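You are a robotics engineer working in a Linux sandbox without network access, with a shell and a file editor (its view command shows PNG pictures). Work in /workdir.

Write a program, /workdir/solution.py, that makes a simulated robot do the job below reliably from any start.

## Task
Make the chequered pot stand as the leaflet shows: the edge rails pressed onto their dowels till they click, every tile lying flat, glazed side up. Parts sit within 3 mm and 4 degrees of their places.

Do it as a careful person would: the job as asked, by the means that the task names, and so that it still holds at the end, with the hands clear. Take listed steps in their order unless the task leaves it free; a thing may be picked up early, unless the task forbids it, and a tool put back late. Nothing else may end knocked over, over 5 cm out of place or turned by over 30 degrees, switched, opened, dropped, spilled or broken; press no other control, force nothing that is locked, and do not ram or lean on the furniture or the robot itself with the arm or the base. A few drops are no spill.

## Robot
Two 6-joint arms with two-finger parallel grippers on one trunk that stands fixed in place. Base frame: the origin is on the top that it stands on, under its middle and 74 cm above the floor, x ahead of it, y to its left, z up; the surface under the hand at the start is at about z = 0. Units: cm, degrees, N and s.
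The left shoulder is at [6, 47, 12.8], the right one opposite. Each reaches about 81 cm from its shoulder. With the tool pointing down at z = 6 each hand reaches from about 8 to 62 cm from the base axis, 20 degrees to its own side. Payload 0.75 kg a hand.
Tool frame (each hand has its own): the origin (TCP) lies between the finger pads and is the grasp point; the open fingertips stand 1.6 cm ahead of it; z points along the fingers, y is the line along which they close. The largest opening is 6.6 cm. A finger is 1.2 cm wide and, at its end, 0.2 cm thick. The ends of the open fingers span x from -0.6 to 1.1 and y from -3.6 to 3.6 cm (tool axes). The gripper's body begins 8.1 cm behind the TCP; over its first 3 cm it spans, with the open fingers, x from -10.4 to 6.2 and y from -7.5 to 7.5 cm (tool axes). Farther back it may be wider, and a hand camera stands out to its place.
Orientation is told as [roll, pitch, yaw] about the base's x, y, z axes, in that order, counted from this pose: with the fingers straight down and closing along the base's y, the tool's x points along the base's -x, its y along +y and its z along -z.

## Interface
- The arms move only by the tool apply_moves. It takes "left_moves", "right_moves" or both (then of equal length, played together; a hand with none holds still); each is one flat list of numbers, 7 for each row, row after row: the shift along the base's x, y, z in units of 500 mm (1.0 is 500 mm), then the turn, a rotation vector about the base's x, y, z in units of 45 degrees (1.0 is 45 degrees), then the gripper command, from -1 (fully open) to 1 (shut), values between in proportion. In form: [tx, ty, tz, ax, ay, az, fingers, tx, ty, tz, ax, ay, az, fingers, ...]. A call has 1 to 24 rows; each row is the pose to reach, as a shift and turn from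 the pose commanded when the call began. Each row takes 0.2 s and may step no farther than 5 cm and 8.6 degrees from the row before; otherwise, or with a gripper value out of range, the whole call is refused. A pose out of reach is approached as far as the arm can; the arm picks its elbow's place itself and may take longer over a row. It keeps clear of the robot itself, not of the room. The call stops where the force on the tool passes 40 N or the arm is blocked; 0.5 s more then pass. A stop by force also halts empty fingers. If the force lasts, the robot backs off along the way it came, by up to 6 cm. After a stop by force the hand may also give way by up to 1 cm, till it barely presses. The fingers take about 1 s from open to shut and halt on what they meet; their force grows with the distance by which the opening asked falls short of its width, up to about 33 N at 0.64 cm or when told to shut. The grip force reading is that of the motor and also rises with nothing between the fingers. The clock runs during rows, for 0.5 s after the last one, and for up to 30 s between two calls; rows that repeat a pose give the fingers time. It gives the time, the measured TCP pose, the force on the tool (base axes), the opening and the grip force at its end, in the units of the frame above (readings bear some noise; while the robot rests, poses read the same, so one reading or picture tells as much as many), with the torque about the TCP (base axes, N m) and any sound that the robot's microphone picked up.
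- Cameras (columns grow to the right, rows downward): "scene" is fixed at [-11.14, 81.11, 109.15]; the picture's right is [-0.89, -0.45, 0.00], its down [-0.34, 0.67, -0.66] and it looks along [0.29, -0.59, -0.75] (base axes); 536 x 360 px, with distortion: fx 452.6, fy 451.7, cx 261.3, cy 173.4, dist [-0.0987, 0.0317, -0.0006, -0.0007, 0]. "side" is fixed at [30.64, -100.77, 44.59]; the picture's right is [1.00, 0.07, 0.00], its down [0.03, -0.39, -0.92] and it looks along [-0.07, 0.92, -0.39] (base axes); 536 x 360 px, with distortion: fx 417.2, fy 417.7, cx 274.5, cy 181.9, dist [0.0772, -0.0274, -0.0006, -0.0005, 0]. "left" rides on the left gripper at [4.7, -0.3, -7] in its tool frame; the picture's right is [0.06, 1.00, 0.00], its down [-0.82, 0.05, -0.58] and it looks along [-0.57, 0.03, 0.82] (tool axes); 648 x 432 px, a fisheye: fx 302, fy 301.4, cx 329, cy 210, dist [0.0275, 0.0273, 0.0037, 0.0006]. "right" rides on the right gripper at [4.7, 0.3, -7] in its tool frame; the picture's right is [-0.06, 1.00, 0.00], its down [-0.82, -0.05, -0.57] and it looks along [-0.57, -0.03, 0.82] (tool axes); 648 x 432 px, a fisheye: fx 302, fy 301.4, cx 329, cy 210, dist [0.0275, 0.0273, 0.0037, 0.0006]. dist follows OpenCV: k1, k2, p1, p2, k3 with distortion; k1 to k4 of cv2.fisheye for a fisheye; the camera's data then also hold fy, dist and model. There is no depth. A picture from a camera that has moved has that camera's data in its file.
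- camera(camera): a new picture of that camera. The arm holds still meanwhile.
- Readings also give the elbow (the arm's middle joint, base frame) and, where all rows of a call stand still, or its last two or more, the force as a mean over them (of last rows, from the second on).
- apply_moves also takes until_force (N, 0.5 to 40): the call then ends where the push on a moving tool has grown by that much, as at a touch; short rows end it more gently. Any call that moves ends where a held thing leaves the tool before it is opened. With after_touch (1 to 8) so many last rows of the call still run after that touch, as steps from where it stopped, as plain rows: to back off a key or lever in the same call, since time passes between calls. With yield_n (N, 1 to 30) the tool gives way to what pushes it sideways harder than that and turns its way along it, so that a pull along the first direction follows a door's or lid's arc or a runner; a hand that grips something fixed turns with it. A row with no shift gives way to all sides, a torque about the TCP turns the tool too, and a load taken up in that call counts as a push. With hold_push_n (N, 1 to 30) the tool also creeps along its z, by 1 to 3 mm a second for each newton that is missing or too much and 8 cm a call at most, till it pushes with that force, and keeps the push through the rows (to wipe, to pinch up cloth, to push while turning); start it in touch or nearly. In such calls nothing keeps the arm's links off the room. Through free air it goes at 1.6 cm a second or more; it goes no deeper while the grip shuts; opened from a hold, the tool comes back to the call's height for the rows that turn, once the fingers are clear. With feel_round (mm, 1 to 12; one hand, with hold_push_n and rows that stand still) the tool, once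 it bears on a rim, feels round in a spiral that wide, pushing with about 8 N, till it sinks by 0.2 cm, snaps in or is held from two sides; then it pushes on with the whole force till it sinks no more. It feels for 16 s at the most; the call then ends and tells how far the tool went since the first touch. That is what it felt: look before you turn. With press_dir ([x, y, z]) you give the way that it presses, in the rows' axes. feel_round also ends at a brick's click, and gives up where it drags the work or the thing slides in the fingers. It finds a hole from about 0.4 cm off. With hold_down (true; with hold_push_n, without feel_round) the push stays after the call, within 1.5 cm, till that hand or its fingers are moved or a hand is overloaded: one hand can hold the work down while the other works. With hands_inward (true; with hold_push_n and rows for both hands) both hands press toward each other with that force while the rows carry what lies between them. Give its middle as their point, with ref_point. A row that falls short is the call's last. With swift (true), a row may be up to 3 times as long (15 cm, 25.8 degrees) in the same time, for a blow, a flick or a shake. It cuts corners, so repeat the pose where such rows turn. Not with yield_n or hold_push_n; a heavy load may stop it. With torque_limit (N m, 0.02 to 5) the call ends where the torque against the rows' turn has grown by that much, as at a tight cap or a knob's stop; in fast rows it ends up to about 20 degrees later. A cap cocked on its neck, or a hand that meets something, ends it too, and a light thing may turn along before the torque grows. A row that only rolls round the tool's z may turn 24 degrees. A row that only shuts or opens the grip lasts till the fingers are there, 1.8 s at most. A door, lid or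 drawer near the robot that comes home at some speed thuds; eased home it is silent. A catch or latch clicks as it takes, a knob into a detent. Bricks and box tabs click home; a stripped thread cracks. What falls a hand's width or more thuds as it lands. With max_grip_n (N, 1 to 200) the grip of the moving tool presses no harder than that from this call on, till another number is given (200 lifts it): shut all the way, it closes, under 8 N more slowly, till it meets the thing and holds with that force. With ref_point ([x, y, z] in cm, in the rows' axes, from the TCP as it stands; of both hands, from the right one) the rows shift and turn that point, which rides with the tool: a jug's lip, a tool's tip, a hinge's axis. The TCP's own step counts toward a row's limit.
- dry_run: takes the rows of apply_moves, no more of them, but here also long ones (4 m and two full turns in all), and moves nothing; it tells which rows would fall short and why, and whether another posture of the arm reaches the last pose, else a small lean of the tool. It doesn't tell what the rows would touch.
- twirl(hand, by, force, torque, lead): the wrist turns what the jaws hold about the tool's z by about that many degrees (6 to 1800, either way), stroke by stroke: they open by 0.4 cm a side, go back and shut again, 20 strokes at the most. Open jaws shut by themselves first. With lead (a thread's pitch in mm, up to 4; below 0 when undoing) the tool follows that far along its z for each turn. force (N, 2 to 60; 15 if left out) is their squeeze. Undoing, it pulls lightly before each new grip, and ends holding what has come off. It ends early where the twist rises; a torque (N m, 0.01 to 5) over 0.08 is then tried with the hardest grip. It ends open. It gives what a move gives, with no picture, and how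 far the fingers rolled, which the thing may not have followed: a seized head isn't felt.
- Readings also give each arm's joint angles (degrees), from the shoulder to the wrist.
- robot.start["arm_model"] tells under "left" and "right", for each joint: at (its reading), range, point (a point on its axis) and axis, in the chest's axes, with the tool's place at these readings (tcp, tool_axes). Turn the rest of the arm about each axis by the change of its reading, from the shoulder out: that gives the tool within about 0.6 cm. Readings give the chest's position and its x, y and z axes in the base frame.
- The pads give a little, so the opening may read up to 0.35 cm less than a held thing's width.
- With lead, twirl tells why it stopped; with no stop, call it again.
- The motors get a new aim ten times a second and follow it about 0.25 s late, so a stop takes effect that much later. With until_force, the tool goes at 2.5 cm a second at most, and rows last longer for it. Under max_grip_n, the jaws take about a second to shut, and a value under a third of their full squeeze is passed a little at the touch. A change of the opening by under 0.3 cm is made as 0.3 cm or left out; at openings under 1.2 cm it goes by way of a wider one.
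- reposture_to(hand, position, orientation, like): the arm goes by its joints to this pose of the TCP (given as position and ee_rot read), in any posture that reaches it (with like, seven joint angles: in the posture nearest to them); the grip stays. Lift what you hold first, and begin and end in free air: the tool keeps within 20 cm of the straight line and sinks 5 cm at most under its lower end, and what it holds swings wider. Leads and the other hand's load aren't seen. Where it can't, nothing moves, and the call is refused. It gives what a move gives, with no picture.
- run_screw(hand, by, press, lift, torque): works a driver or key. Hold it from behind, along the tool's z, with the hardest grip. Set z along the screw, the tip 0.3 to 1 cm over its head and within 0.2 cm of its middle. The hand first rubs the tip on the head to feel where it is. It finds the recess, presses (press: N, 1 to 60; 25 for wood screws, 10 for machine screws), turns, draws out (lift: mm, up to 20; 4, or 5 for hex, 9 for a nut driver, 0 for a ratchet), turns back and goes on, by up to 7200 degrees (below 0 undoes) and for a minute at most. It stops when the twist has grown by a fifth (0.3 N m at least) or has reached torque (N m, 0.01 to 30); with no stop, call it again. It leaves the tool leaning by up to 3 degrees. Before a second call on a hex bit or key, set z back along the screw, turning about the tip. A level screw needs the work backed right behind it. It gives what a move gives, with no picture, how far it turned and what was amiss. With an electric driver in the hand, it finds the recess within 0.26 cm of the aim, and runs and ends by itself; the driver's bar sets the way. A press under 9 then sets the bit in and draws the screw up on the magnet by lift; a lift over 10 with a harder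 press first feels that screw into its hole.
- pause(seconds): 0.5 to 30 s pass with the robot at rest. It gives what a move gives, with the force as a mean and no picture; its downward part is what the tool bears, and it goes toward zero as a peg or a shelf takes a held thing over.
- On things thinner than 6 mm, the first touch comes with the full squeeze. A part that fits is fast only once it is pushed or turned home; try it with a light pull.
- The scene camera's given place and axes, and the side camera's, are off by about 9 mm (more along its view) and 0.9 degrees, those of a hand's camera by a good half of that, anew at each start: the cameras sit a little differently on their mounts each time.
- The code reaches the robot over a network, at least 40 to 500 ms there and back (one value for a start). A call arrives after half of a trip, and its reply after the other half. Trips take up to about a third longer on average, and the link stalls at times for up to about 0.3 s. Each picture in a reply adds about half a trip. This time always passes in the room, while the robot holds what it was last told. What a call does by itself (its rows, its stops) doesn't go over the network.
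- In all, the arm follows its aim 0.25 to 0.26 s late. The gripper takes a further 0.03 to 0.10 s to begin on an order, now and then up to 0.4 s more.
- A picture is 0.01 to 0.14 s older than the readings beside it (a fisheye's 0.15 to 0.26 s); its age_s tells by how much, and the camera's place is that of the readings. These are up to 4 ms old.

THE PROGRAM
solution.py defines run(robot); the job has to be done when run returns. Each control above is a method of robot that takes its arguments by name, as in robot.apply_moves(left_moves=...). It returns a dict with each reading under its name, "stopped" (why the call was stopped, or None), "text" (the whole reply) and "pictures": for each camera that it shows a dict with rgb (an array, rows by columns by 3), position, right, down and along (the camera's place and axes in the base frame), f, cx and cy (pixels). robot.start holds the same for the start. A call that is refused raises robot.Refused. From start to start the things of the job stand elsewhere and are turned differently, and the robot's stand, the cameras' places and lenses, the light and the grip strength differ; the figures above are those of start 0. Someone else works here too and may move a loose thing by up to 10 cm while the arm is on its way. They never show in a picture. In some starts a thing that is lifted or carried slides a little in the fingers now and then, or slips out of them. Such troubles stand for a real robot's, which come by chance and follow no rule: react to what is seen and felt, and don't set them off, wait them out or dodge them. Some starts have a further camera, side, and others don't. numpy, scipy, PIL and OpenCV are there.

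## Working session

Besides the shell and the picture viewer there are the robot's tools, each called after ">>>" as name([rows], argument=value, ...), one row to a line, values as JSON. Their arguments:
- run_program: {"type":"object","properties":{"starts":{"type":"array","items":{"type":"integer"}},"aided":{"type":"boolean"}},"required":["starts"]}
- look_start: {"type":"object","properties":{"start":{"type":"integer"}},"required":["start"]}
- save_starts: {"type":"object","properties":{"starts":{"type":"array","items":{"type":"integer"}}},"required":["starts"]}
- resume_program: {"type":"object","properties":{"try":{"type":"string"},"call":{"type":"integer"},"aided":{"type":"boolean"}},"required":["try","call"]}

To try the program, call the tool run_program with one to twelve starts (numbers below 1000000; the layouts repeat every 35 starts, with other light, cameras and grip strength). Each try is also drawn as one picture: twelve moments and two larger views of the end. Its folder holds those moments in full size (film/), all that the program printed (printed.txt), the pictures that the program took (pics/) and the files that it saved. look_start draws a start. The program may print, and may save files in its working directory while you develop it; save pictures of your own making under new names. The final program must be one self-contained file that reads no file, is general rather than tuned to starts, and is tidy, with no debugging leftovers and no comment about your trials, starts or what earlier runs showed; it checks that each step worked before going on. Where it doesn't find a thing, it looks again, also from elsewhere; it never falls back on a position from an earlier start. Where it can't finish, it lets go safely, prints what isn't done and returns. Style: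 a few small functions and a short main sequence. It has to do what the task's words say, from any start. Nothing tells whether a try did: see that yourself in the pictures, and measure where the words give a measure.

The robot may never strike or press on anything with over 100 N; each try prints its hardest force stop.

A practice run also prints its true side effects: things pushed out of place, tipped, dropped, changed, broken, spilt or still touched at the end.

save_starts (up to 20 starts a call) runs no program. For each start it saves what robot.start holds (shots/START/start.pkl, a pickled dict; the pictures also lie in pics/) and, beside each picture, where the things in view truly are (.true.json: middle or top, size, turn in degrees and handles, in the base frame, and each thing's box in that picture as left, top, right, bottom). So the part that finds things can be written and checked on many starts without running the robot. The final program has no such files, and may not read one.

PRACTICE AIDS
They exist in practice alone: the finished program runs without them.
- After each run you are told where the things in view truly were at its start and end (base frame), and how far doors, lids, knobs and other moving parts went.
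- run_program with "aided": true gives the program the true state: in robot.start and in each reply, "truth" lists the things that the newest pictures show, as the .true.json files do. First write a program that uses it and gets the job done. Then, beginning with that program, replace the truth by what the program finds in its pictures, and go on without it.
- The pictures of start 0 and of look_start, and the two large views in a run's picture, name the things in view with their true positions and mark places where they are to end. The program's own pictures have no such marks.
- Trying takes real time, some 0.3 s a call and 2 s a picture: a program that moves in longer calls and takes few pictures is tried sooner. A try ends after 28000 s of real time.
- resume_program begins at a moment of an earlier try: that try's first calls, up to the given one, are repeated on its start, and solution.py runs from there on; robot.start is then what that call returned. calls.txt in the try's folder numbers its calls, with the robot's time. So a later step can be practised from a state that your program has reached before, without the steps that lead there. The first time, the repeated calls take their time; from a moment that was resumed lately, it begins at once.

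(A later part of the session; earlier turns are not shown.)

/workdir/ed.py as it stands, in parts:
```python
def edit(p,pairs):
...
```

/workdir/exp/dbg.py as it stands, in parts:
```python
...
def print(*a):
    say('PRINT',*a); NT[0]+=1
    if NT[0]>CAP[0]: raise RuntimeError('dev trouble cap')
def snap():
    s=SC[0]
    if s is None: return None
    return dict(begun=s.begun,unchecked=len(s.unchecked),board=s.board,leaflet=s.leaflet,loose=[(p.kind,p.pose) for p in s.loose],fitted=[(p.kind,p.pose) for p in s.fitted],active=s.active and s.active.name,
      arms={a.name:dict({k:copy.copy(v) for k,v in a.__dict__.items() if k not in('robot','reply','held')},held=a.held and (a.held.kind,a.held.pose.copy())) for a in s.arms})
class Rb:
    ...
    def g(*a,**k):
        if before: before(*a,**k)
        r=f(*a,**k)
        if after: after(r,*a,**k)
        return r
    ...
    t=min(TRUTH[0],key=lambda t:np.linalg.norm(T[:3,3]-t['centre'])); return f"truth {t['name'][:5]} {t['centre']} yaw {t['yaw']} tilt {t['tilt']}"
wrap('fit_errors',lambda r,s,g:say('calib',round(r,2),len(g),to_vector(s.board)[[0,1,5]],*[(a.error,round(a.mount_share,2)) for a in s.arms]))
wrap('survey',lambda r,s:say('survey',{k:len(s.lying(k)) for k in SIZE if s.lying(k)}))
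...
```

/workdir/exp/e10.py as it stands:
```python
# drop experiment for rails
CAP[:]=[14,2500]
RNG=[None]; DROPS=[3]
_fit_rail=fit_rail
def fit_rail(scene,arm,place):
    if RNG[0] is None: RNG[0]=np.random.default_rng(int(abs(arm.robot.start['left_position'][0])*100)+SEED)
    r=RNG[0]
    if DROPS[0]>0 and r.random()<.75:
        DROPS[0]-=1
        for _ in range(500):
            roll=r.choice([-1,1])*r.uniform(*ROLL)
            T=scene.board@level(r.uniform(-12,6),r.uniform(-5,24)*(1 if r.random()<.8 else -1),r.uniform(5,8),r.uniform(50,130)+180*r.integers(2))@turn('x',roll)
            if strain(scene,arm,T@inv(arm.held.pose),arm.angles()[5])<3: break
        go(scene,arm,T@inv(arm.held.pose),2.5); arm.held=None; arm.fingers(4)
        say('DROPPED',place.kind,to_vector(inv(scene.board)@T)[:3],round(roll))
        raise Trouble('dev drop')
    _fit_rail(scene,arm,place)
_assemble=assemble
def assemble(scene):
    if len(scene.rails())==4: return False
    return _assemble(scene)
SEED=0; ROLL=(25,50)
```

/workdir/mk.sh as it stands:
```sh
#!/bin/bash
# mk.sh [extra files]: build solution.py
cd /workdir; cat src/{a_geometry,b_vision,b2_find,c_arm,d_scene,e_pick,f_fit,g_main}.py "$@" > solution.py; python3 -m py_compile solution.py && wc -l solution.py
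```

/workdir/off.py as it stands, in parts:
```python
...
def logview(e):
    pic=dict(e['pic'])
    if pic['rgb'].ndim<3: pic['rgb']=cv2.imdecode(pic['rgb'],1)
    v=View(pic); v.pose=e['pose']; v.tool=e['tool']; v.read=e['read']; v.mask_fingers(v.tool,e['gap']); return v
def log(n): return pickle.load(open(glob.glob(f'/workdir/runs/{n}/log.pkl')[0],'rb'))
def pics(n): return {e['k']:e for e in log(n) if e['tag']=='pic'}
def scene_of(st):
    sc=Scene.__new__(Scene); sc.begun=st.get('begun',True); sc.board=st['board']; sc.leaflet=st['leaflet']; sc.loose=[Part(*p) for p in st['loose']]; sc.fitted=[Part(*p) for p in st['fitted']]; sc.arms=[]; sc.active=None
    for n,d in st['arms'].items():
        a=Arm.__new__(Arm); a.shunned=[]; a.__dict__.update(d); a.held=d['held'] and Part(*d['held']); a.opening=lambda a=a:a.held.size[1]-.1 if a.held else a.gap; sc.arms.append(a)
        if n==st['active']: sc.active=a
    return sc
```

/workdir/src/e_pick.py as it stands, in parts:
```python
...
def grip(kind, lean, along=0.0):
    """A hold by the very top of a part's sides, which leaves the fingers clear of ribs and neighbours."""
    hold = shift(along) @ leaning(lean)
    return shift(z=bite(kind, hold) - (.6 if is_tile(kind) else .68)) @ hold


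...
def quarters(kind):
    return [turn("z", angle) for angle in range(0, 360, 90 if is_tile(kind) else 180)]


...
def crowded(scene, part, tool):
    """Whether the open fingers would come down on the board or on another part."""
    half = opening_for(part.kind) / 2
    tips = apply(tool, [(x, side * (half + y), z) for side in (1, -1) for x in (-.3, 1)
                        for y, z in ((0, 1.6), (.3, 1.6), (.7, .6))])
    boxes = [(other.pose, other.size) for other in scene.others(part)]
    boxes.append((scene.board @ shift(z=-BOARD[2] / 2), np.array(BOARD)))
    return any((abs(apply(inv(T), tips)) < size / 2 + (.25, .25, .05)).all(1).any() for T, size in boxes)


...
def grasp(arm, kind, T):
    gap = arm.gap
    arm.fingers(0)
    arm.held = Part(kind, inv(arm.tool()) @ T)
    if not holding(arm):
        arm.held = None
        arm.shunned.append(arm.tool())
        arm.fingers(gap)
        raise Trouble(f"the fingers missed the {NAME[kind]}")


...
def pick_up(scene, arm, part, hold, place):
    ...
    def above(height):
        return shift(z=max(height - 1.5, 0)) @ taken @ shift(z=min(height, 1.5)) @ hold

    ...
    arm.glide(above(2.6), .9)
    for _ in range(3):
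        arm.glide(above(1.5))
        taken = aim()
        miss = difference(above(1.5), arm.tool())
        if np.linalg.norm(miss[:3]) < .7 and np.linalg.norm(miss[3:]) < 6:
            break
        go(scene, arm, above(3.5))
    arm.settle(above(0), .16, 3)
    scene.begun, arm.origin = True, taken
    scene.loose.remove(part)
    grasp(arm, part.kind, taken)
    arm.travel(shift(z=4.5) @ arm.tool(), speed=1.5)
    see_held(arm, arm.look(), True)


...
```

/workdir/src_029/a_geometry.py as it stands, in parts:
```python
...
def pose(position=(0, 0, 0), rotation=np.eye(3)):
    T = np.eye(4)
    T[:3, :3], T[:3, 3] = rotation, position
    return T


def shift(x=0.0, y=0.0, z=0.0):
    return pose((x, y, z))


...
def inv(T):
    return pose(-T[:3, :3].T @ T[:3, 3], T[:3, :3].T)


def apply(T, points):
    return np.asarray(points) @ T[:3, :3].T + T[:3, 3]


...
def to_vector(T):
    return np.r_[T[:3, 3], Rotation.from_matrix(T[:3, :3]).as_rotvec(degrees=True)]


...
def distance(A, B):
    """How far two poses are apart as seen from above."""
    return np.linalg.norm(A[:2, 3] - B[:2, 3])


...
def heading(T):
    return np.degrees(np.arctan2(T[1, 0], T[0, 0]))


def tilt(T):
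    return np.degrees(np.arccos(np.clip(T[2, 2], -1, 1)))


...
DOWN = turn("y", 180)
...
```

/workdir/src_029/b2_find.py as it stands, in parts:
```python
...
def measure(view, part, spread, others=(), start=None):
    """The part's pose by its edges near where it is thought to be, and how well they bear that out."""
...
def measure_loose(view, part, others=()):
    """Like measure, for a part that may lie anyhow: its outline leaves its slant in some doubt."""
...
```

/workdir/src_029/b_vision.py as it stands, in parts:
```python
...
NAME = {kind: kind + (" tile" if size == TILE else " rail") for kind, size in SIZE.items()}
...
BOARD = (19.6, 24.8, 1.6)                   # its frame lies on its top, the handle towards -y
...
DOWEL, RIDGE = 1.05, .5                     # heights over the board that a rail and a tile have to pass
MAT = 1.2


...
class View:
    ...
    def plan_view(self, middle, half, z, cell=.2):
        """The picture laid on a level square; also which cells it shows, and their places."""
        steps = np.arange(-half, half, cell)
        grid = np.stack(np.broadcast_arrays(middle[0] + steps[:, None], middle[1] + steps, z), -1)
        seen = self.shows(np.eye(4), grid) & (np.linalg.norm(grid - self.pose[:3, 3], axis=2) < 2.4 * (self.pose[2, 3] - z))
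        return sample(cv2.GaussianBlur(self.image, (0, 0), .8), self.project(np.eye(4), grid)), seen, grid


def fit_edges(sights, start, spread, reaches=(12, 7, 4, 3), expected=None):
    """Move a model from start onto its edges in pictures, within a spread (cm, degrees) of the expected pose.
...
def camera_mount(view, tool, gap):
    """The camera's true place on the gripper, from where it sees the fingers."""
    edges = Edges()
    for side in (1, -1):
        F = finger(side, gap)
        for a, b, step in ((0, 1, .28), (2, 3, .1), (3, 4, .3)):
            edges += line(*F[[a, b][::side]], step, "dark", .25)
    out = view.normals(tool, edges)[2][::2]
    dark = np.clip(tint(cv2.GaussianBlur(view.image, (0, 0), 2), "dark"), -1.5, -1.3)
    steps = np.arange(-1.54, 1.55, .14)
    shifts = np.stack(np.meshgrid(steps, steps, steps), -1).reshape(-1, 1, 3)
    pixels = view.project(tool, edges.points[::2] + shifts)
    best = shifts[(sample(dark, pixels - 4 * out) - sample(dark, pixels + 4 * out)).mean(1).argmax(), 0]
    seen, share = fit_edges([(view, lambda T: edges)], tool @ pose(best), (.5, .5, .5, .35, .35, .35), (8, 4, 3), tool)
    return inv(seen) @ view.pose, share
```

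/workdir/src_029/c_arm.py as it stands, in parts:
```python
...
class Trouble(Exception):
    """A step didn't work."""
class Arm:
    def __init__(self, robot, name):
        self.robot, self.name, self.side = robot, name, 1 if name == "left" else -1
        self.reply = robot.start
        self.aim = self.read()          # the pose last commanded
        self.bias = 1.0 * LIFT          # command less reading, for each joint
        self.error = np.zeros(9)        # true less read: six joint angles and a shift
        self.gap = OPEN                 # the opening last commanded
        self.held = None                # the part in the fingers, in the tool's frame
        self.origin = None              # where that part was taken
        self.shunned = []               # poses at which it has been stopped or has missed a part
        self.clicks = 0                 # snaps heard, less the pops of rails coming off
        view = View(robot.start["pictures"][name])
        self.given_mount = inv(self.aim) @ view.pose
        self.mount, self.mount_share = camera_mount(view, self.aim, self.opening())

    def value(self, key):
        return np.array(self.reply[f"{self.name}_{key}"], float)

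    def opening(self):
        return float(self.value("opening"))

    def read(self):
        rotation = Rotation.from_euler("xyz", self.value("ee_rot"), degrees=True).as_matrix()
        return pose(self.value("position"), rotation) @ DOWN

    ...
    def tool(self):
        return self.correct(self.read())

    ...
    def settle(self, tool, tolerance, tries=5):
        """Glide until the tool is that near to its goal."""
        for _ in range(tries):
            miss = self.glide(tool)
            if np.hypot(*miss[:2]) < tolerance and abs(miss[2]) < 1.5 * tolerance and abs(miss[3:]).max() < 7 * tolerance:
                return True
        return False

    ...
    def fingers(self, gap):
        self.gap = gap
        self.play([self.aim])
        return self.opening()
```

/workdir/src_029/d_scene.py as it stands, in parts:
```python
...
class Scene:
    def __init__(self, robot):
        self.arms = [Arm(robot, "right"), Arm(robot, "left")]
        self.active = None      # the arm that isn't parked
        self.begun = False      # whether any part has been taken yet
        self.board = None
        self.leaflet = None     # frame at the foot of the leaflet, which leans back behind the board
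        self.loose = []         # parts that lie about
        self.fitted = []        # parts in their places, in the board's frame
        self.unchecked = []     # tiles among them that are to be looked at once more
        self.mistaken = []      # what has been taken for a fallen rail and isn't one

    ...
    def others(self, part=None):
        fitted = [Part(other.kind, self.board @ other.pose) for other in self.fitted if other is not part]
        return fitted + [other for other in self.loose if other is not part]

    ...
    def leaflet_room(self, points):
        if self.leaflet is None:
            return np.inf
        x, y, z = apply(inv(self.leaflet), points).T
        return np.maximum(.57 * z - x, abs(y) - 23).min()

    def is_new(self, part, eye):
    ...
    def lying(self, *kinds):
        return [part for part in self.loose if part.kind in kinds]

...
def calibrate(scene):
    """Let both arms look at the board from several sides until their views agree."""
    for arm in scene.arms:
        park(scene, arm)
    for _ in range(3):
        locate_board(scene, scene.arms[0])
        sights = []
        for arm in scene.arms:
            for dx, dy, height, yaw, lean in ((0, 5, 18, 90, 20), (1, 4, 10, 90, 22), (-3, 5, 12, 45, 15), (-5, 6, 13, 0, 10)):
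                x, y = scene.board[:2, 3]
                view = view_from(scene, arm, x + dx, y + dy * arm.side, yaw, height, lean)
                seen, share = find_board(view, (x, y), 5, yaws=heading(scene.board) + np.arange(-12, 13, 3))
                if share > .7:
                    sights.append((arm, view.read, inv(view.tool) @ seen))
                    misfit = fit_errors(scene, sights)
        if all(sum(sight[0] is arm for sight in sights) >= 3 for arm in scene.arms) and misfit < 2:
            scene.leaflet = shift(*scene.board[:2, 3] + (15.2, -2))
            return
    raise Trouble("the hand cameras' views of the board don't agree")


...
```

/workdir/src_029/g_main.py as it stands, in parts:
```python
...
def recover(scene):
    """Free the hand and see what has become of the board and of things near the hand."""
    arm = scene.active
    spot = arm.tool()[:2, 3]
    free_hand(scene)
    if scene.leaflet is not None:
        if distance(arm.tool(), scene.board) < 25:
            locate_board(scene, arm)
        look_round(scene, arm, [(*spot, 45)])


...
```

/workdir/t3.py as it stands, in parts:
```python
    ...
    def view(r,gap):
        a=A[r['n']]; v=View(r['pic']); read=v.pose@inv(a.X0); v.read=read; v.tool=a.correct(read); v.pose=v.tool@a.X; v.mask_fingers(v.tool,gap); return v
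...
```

View /workdir/v/a.png

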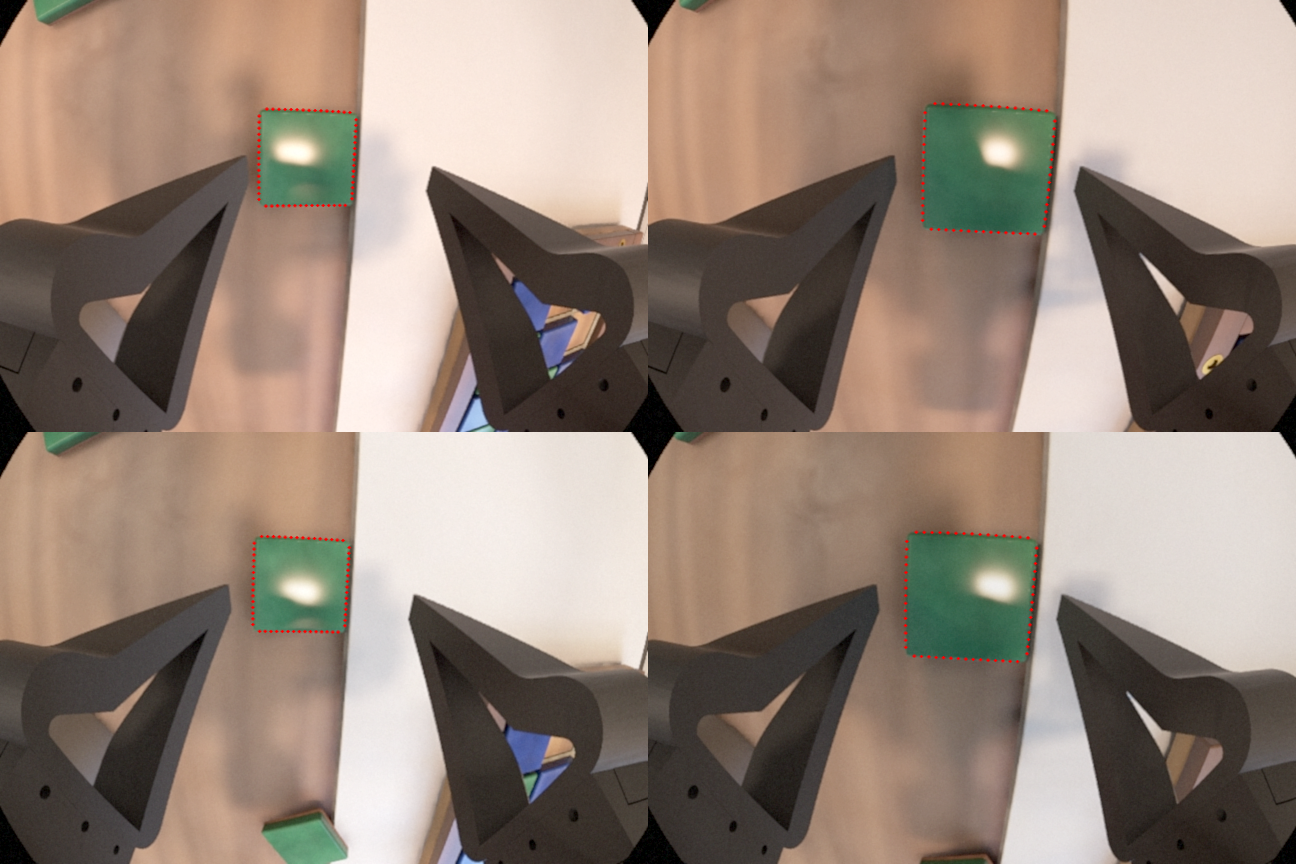

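```bash
cd /workdir; cat > /tmp/u7.py <<'E'
exec(open('/workdir/off.py').read())
F=[]
for n in sorted(p.split('/')[-1] for p in glob.glob('/workdir/runs/02[69]_*')):
    L=log(n)
    for i,e in enumerate(L[:-1]):
        if e['tag']=='play' and e['where'].endswith('pick_up>settle') and L[i+1].get('where','').endswith('pick_up'):
            a=e['n']; cnt=sum(x.get('where','').endswith('pick_up>settle') for x in L[i-2:i+1])
            F.append((e['reply'][a+'_force'][2],n,e['call'],cnt,L[i+1]['reply'][a+'_opening']))
F.sort(reverse=True); print(len(F),F[:12],np.percentile([f[0] for f in F],(5,50,95)))
ims=[]
for n in ('029_start45','029_start47','029_start41','029_start42'):
    P=[e for e in pics(n).values() if e['where'].endswith('survey')]
    b=P[0]['scene']['board']; acc=0; w=0
    for e in P:
        v=logview(e); im,seen,g=v.plan_view(b[:2,3],55,1.2,.2); ww=seen/np.linalg.norm(g-v.pose[:3,3],axis=2)**8; acc=acc+im*ww[...,None]; w=w+ww
    im=acc/(w[...,None]+1e-30); white=(im[...,2]/(im[...,0]+1)>.85)&(im.sum(2)>330)
    xs=g[:,0,0]-b[0,3]; ys=g[0,:,1]-b[1,3]
    fx=white[:,abs(ys)<38].mean(1); fy=white[(xs>-16)&(xs<0)].mean(0)
    print(n,b[:2,3],heading(b),'x',xs[fx>.35][[0,-1]],'y',ys[fy>.4][[0,-1]])
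    ims.append(np.uint8(im[100:400]))
cv2.imwrite('/workdir/v/a.png',np.vstack([np.hstack(ims[:2]),np.hstack(ims[2:])])[...,::-1])
E
python3 /tmp/u7.py
```

```text
409 [(30.6, '029_start45', 423, 3, 0.0), (25.8, '029_start10', 372, 3, 0.0), (19.7, '026_start18', 533, 3, 4.69), (5.7, '026_start26', 292, 1, 4.72), (5.5, '029_start45', 461, 1, 4.69), (5.4, '026_start25', 305, 1, 4.68), (5.4, '026_start20', 471, 1, 4.69), (5.3, '029_start44', 249, 1, 4.7), (5.3, '029_start43', 258, 1, 4.67), (5.3, '026_start22', 311, 1, 4.69), (5.2, '029_start42', 213, 1, 4.69), (5.2, '029_start40', 491, 1, 4.69)] [2.1 3.7 5. ]
029_start45 [37.02 -5.39] 0.6785912360045859 x [-17.6  13.8] y [-45.2  27.6]
029_start47 [36.77  4.78] 0.2446321687036308 x [-50.4  38.6] y [-50.   40.2]
029_start41 [36.92 -5.21] 1.392305148602965 x [-50.8  39.2] y [-45.6  40.6]
029_start42 [37.15  5.09] -0.2313457251997226 x [-18.   40.6] y [-53.6  36.6]
```

View /workdir/v/a.png

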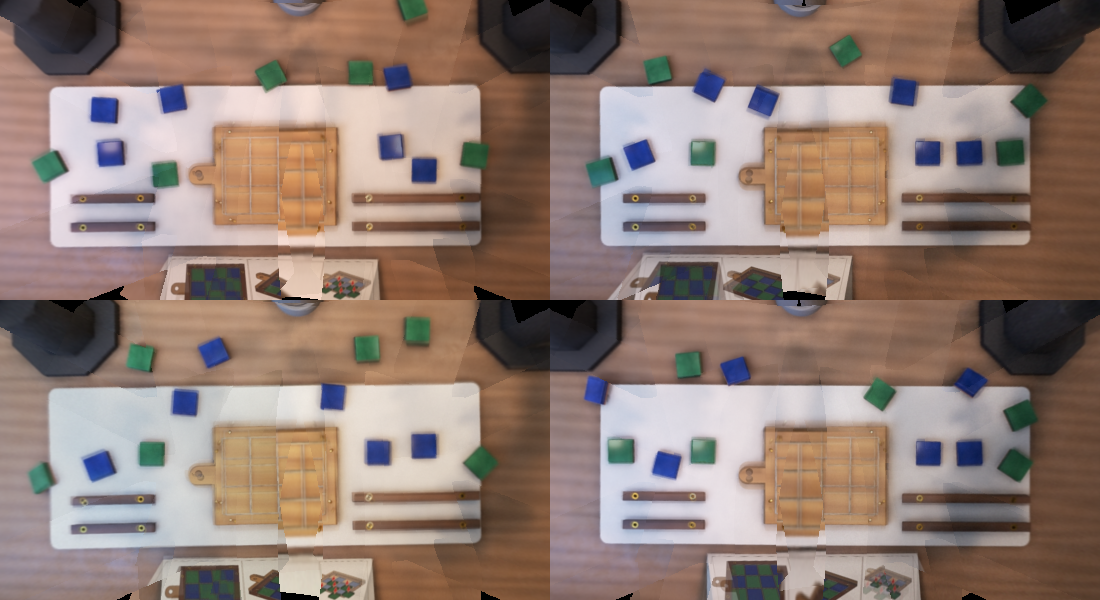

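```bash
cd /workdir; cat > /tmp/e.py <<'E'
import sys; sys.path.insert(0,'/workdir')
from ed import edit
edit('a_geometry.py',[('MAT = 1.2\n','MAT, MAT_SIDES = 1.2, (32, 86)              # the kit is laid out on a mat, with the leaflet behind it\n')])
edit('d_scene.py',[('self.leaflet = None     # frame at the foot of the leaflet, which leans back behind the board','self.mat = None         # frame at the middle of the mat'),
('''        if self.leaflet is None:
            return np.inf
        x, y, z = apply(inv(self.leaflet), points).T
        return np.maximum(.57 * z - x, abs(y) - 23).min()
''','''        """How far points stay from the leaflet, which leans back behind the mat."""
        if self.mat is None:
            return np.inf
        x, y, z = apply(inv(self.mat), points).T
        return np.maximum(17.55 + .57 * z - x, abs(y) - 23).min()
'''),
('scene.leaflet = shift(*scene.board[:2, 3] + (15.2, -2))','scene.mat = shift(*scene.board[:2, 3] - 2, MAT / 2)')])
edit('g_main.py',[('if scene.leaflet is not None:','if scene.mat is not None:')])
edit('e_pick.py',[('''    """Whether the open fingers would come down on the board or on another part."""''','''    """Whether the open fingers would come down on the mat's edge, the board or another part."""'''),
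('''    boxes.append((scene.board @ shift(z=-BOARD[2] / 2), np.array(BOARD)))
''','''    boxes += [(scene.board @ shift(z=-BOARD[2] / 2), np.array(BOARD)), (scene.mat, np.r_[MAT_SIDES, MAT])]
'''),
('''    arm.settle(above(0), .16, 3)
''','''    if not arm.settle(above(0), .16, 3) and arm.value("force")[2] > 12:
        arm.shunned.append(arm.tool())
        raise Trouble(f"something beside the {NAME[part.kind]} is in the way")
'''),
('''        arm.shunned.append(arm.tool())
        arm.fingers(gap)
''','''        arm.shunned.append(arm.tool())
        if arm.opening() > .5:
            arm.fingers(gap)
''')])
E
python3 /tmp/e.py; sed -i 's/leaflet=s.leaflet/mat=s.mat/' exp/dbg.py; sed -i "s/sc.leaflet=st\['leaflet'\];/sc.mistaken=[]; sc.mat=st['mat'] if 'mat' in st else None if st['leaflet'] is None else st['leaflet']@shift(-17.2,0,.6);/" off.py
cat > /tmp/u8.py <<'E'
exec(open('/workdir/off.py').read())
for k,e in pics('029_start47').items():
    if not 152<e['call']<=167: continue
    v=logview(e); sc=scene_of(e['scene'])
    t=[t for t in e['truth'] if 'short' in t['name'] and t['centre'][1]<-15]
    print(k,e['where'],v.tool[:3,3],[(x['centre'],x['tilt']) for x in t])
    if sc.lying('short'):
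        part=sc.lying('short')[0]; T,sh=measure_loose(v,part,sc.others(part)); T2,s2=measure(v,part,(2,2,3,2,4,5))
        print('   prior',part.pose[:3,3],'fit',T[:3,3],round(tilt(T),1),round(sh,2),T2[:3,3],round(tilt(T2),1),round(s2,2))
    if e['held']:
        print('   held',(v.tool@e['held'][1])[:3,3])
for e in log('029_start47'):
    if 158<=e['call']<=167 and e['tag']=='play':
        n=e['n']; print(e['call'],e['where'],e['rows'],to_vector(e['tool']@DOWN),e['reply'][n+'_force'],e['reply'][n+'_opening'])
E
python3 /tmp/u8.py; grep -h 'held pic' runs/029*/out.txt | awk '{print $(NF-1), ($NF>3?"tile":"rail")}' | sort -n | awk '{a[$2]=a[$2]" "$1} END{for(k in a) print k, substr(a[k],1,150)}'
```

```text
38 pick_up [ 41.69 -27.88   9.72] [([46.2, -30.9, 1.8], 0)]
   prior [ 41.36 -27.25   1.64] fit [ 41.36 -27.25   1.64] 0.2 0.0 [ 41.36 -27.25   1.64] 0.2 0.0
39 recover [ 41.52 -27.96  20.31] [([46.3, -31.0, 1.8], 0)]
40 pick_up [ 46.41 -31.73  10.02] [([46.3, -31.0, 1.8], 0)]
   prior [ 46.2  -31.2    1.51] fit [ 46.13 -31.08   1.54] 0.2 0.99 [ 46.13 -31.09   1.57] 0.7 1.0
41 pick_up [ 46.11 -31.86   4.42] [([46.3, -31.0, 1.8], 0)]
   prior [ 46.13 -31.08   1.54] fit [ 46.1  -31.07   1.62] 0.2 1.0 [ 46.1  -31.07   1.63] 0.4 1.0
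42 pick_up [ 45.78 -31.62   6.57] [([45.9, -30.8, 4.9], 1)]
   held [ 45.65 -30.88   5.03]
158 pick_up 13 [ 46.41 -31.78  10.03  11.67  10.19 -88.6 ] [1.8, 0.3, 4.4] 3.8
160 pick_up 10 [ 46.1  -31.89   5.31  10.63  10.89 -89.23] [2.6, 0.7, 4.7] 3.8
161 pick_up 10 [ 46.14 -31.9    4.4   10.94  11.45 -89.5 ] [1.4, -0.6, 3.0] 3.8
163 pick_up>settle 9 [ 45.94 -31.81   2.93  10.92  11.39 -89.12] [-4.2, -0.7, 1.4] 3.8
164 pick_up>settle 12 [ 46.25 -31.82   3.24  11.19  11.08 -89.  ] [1.9, 0.8, 3.9] 3.8
165 pick_up 1 [ 46.19 -31.81   3.16  11.21  11.2  -88.6 ] [1.8, -1.4, 7.1] 1.72
166 pick_up 5 [ 45.82 -31.68   6.56   9.85  12.32 -88.23] [-0.7, 0.4, -5.0] 1.72
rail  0.39 0.51 0.53 0.54 0.55 0.57 0.64 0.64 0.65 0.66 0.66 0.67 0.67 0.67 0.67 0.67 0.68 0.68 0.68 0.68 0.68 0.69 0.69 0.69 0.7 0.7 0.7 0.71 0.71 0.71 0.
tile  0.35 0.44 0.44 0.45 0.47 0.48 0.48 0.5 0.51 0.53 0.54 0.54 0.55 0.55 0.55 0.55 0.55 0.55 0.56 0.56 0.56 0.57 0.57 0.57 0.57 0.57 0.57 0.57 0.58 0.58 Traceback (most recent call last):
  File "/tmp/e.py", line 3, in <module>
    edit('a_geometry.py',[('MAT = 1.2\n','MAT, MAT_SIDES = 1.2, (32, 86)              # the kit is laid out on a mat, with the leaflet behind it\n')])
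    ~~~~^^^^^^^^^^^^^^^^^^^^^^^^^^^^^^^^^^^^^^^^^^^^^^^^^^^^^^^^^^^^^^^^^^^^^^^^^^^^^^^^^^^^^^^^^^^^^^^^^^^^^^^^^^^^^^^^^^^^^^^^^^^^^^^^^^^^^^^^^^^^^^
  File "/workdir/ed.py", line 7, in edit
    assert s.count(a)==1,(p,a,s.count(a)); s=s.replace(a,b)
           ^^^^^^^^^^^^^
AssertionError: ('/workdir/src/a_geometry.py', 'MAT = 1.2\n', 0)
```

```bash
cd /workdir; grep -n "MAT = " src/*.py; sed -i "s/edit('a_geometry.py',\[('MAT/edit('b_vision.py',[('MAT/" /tmp/e.py; python3 /tmp/e.py; grep -n "leaflet\b" src/*.py | grep -v '#' | head; python3 - <<'E'
exec(open('/workdir/off.py').read())
for n,k in (('029_start45',106),('029_start10',91)):
    e=pics(n)[k]; v=logview(e); sc=scene_of(e['scene']); part=min(sc.lying('green'),key=lambda p:distance(p.pose,v.tool)); part.pose=measure_loose(v,part)[0]
    print([crowded(sc,part,part.pose@Q@grip('green',20)) for Q in quarters('green')])
# how often all options crowded
c=0;t=0
for n in sorted(p.split('/')[-1] for p in glob.glob('/workdir/runs/029_*')):
    sc=scene_of([e for e in log(n) if e['tag']=='step'][0]['scene'])
    for part in sc.loose:
        r=[crowded(sc,part,part.pose@Q@grip(part.kind,20)) for Q in quarters(part.kind)]; t+=1
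        if any(r): print(n,part.kind,part.pose[:3,3],round(tilt(part.pose)),r)
print(t)
E
```

```text
src/b_vision.py:16:MAT = 1.2
src/b_vision.py:33:    """Where each part belongs on the board, in the leaflet's order."""
src/d_scene.py:58:        """How far points stay from the leaflet, which leans back behind the mat."""
src/d_scene.py:65:        """Whether a part that is seen from eye is neither known already nor only printed on the leaflet."""
[False, True, False, True]
[False, True, False, True]
029_start10 green [16.6  11.76  0.73] 8 [False, True, False, True]
029_start10 blue [ 23.87 -39.55   1.5 ] 11 [True, False, True, True]
029_start31 blue [22.23 -5.08  1.6 ] 9 [False, True, False, True]
029_start40 blue [ 35.41 -38.31   1.8 ] 11 [True, False, True, False]
029_start41 green [34.48 35.73  1.35] 3 [True, False, True, False]
029_start42 green [ 32.31 -35.73   1.55] 11 [True, False, True, False]
029_start43 green [ 34.7  -50.71   1.39] 10 [False, True, False, True]
029_start44 green [ 32.62 -41.5    1.81] 11 [True, False, True, False]
029_start45 blue [ 24.09 -39.55   1.52] 11 [True, False, True, True]
029_start45 blue [ 32.6  -38.47   1.47] 11 [True, False, True, True]
029_start46 blue [36.43 16.56  1.54] 10 [False, True, False, True]
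029_start46 green [ 16.8  -21.26   0.6 ] 5 [True, False, True, True]
029_start46 blue [ 35.4  -38.6    1.45] 12 [True, True, True, True]
029_start47 green [ 15.55 -28.57   0.54] 2 [False, True, False, True]
029_start48 blue [17.75 -5.79  1.2 ] 10 [True, True, True, False]
192
```

```bash
cd /workdir; cat > /tmp/e.py <<'E'
import sys; sys.path.insert(0,'/workdir')
from ed import edit
edit('e_pick.py',[('''    boxes += [(scene.board @ shift(z=-BOARD[2] / 2), np.array(BOARD)), (scene.mat, np.r_[MAT_SIDES, MAT])]
''','''    boxes.append((scene.board @ shift(z=-BOARD[2] / 2), np.array(BOARD)))
    if part.pose[2, 3] < MAT + .1:
        boxes.append((scene.mat, np.r_[MAT_SIDES, MAT]))
''')])
edit('c_arm.py',[('self.mount, self.mount_share = camera_mount(view, self.aim, self.opening())','self.mount = camera_mount(view, self.aim, self.opening())')])
edit('b_vision.py',[('''    seen, share = fit_edges([(view, lambda T: edges)], tool @ pose(best), (.5, .5, .5, .35, .35, .35), (8, 4, 3), tool)
    return inv(seen) @ view.pose, share''','''    seen, _ = fit_edges([(view, lambda T: edges)], tool @ pose(best), (.5, .5, .5, .35, .35, .35), (8, 4, 3), tool)
    return inv(seen) @ view.pose''')])
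E
grep -h "calib" runs/02[69]*/out.txt | grep -oE "\), (np.float64\()?[01]\.[0-9]+" | grep -oE "[01]\.[0-9]+" | sort -n | uniq -c | head -8
python3 /tmp/e.py; sed -i 's/(a.error,round(a.mount_share,2))/a.error/' exp/dbg.py; ./mk.sh; awk 'length>120' solution.py | wc -l; awk 'length>125 {print FILENAME": "FNR": "length}' src/*.py; python3 -m pyflakes solution.py 2>&1 | head
```

```text
      8 0.73
      8 0.74
      8 0.89
     16 0.9
     16 0.92
     56 0.93
     48 0.94
     16 0.95
1715 solution.py
11
src/b_vision.py: 239: 126
src/d_scene.py: 247: 127
python3.13: No module named pyflakes
```

```bash
cd /workdir; sed -i 's/^SEED=0;/SEED=1;/; s/DROPS=\[3\]/DROPS=[2]/; s/r.random()<.75/r.random()<.55/' exp/e10.py; ./mk.sh exp/dbg.py exp/e10.py; rm -rf src_030; cp -r src src_030
```

```text
1833 solution.py
```

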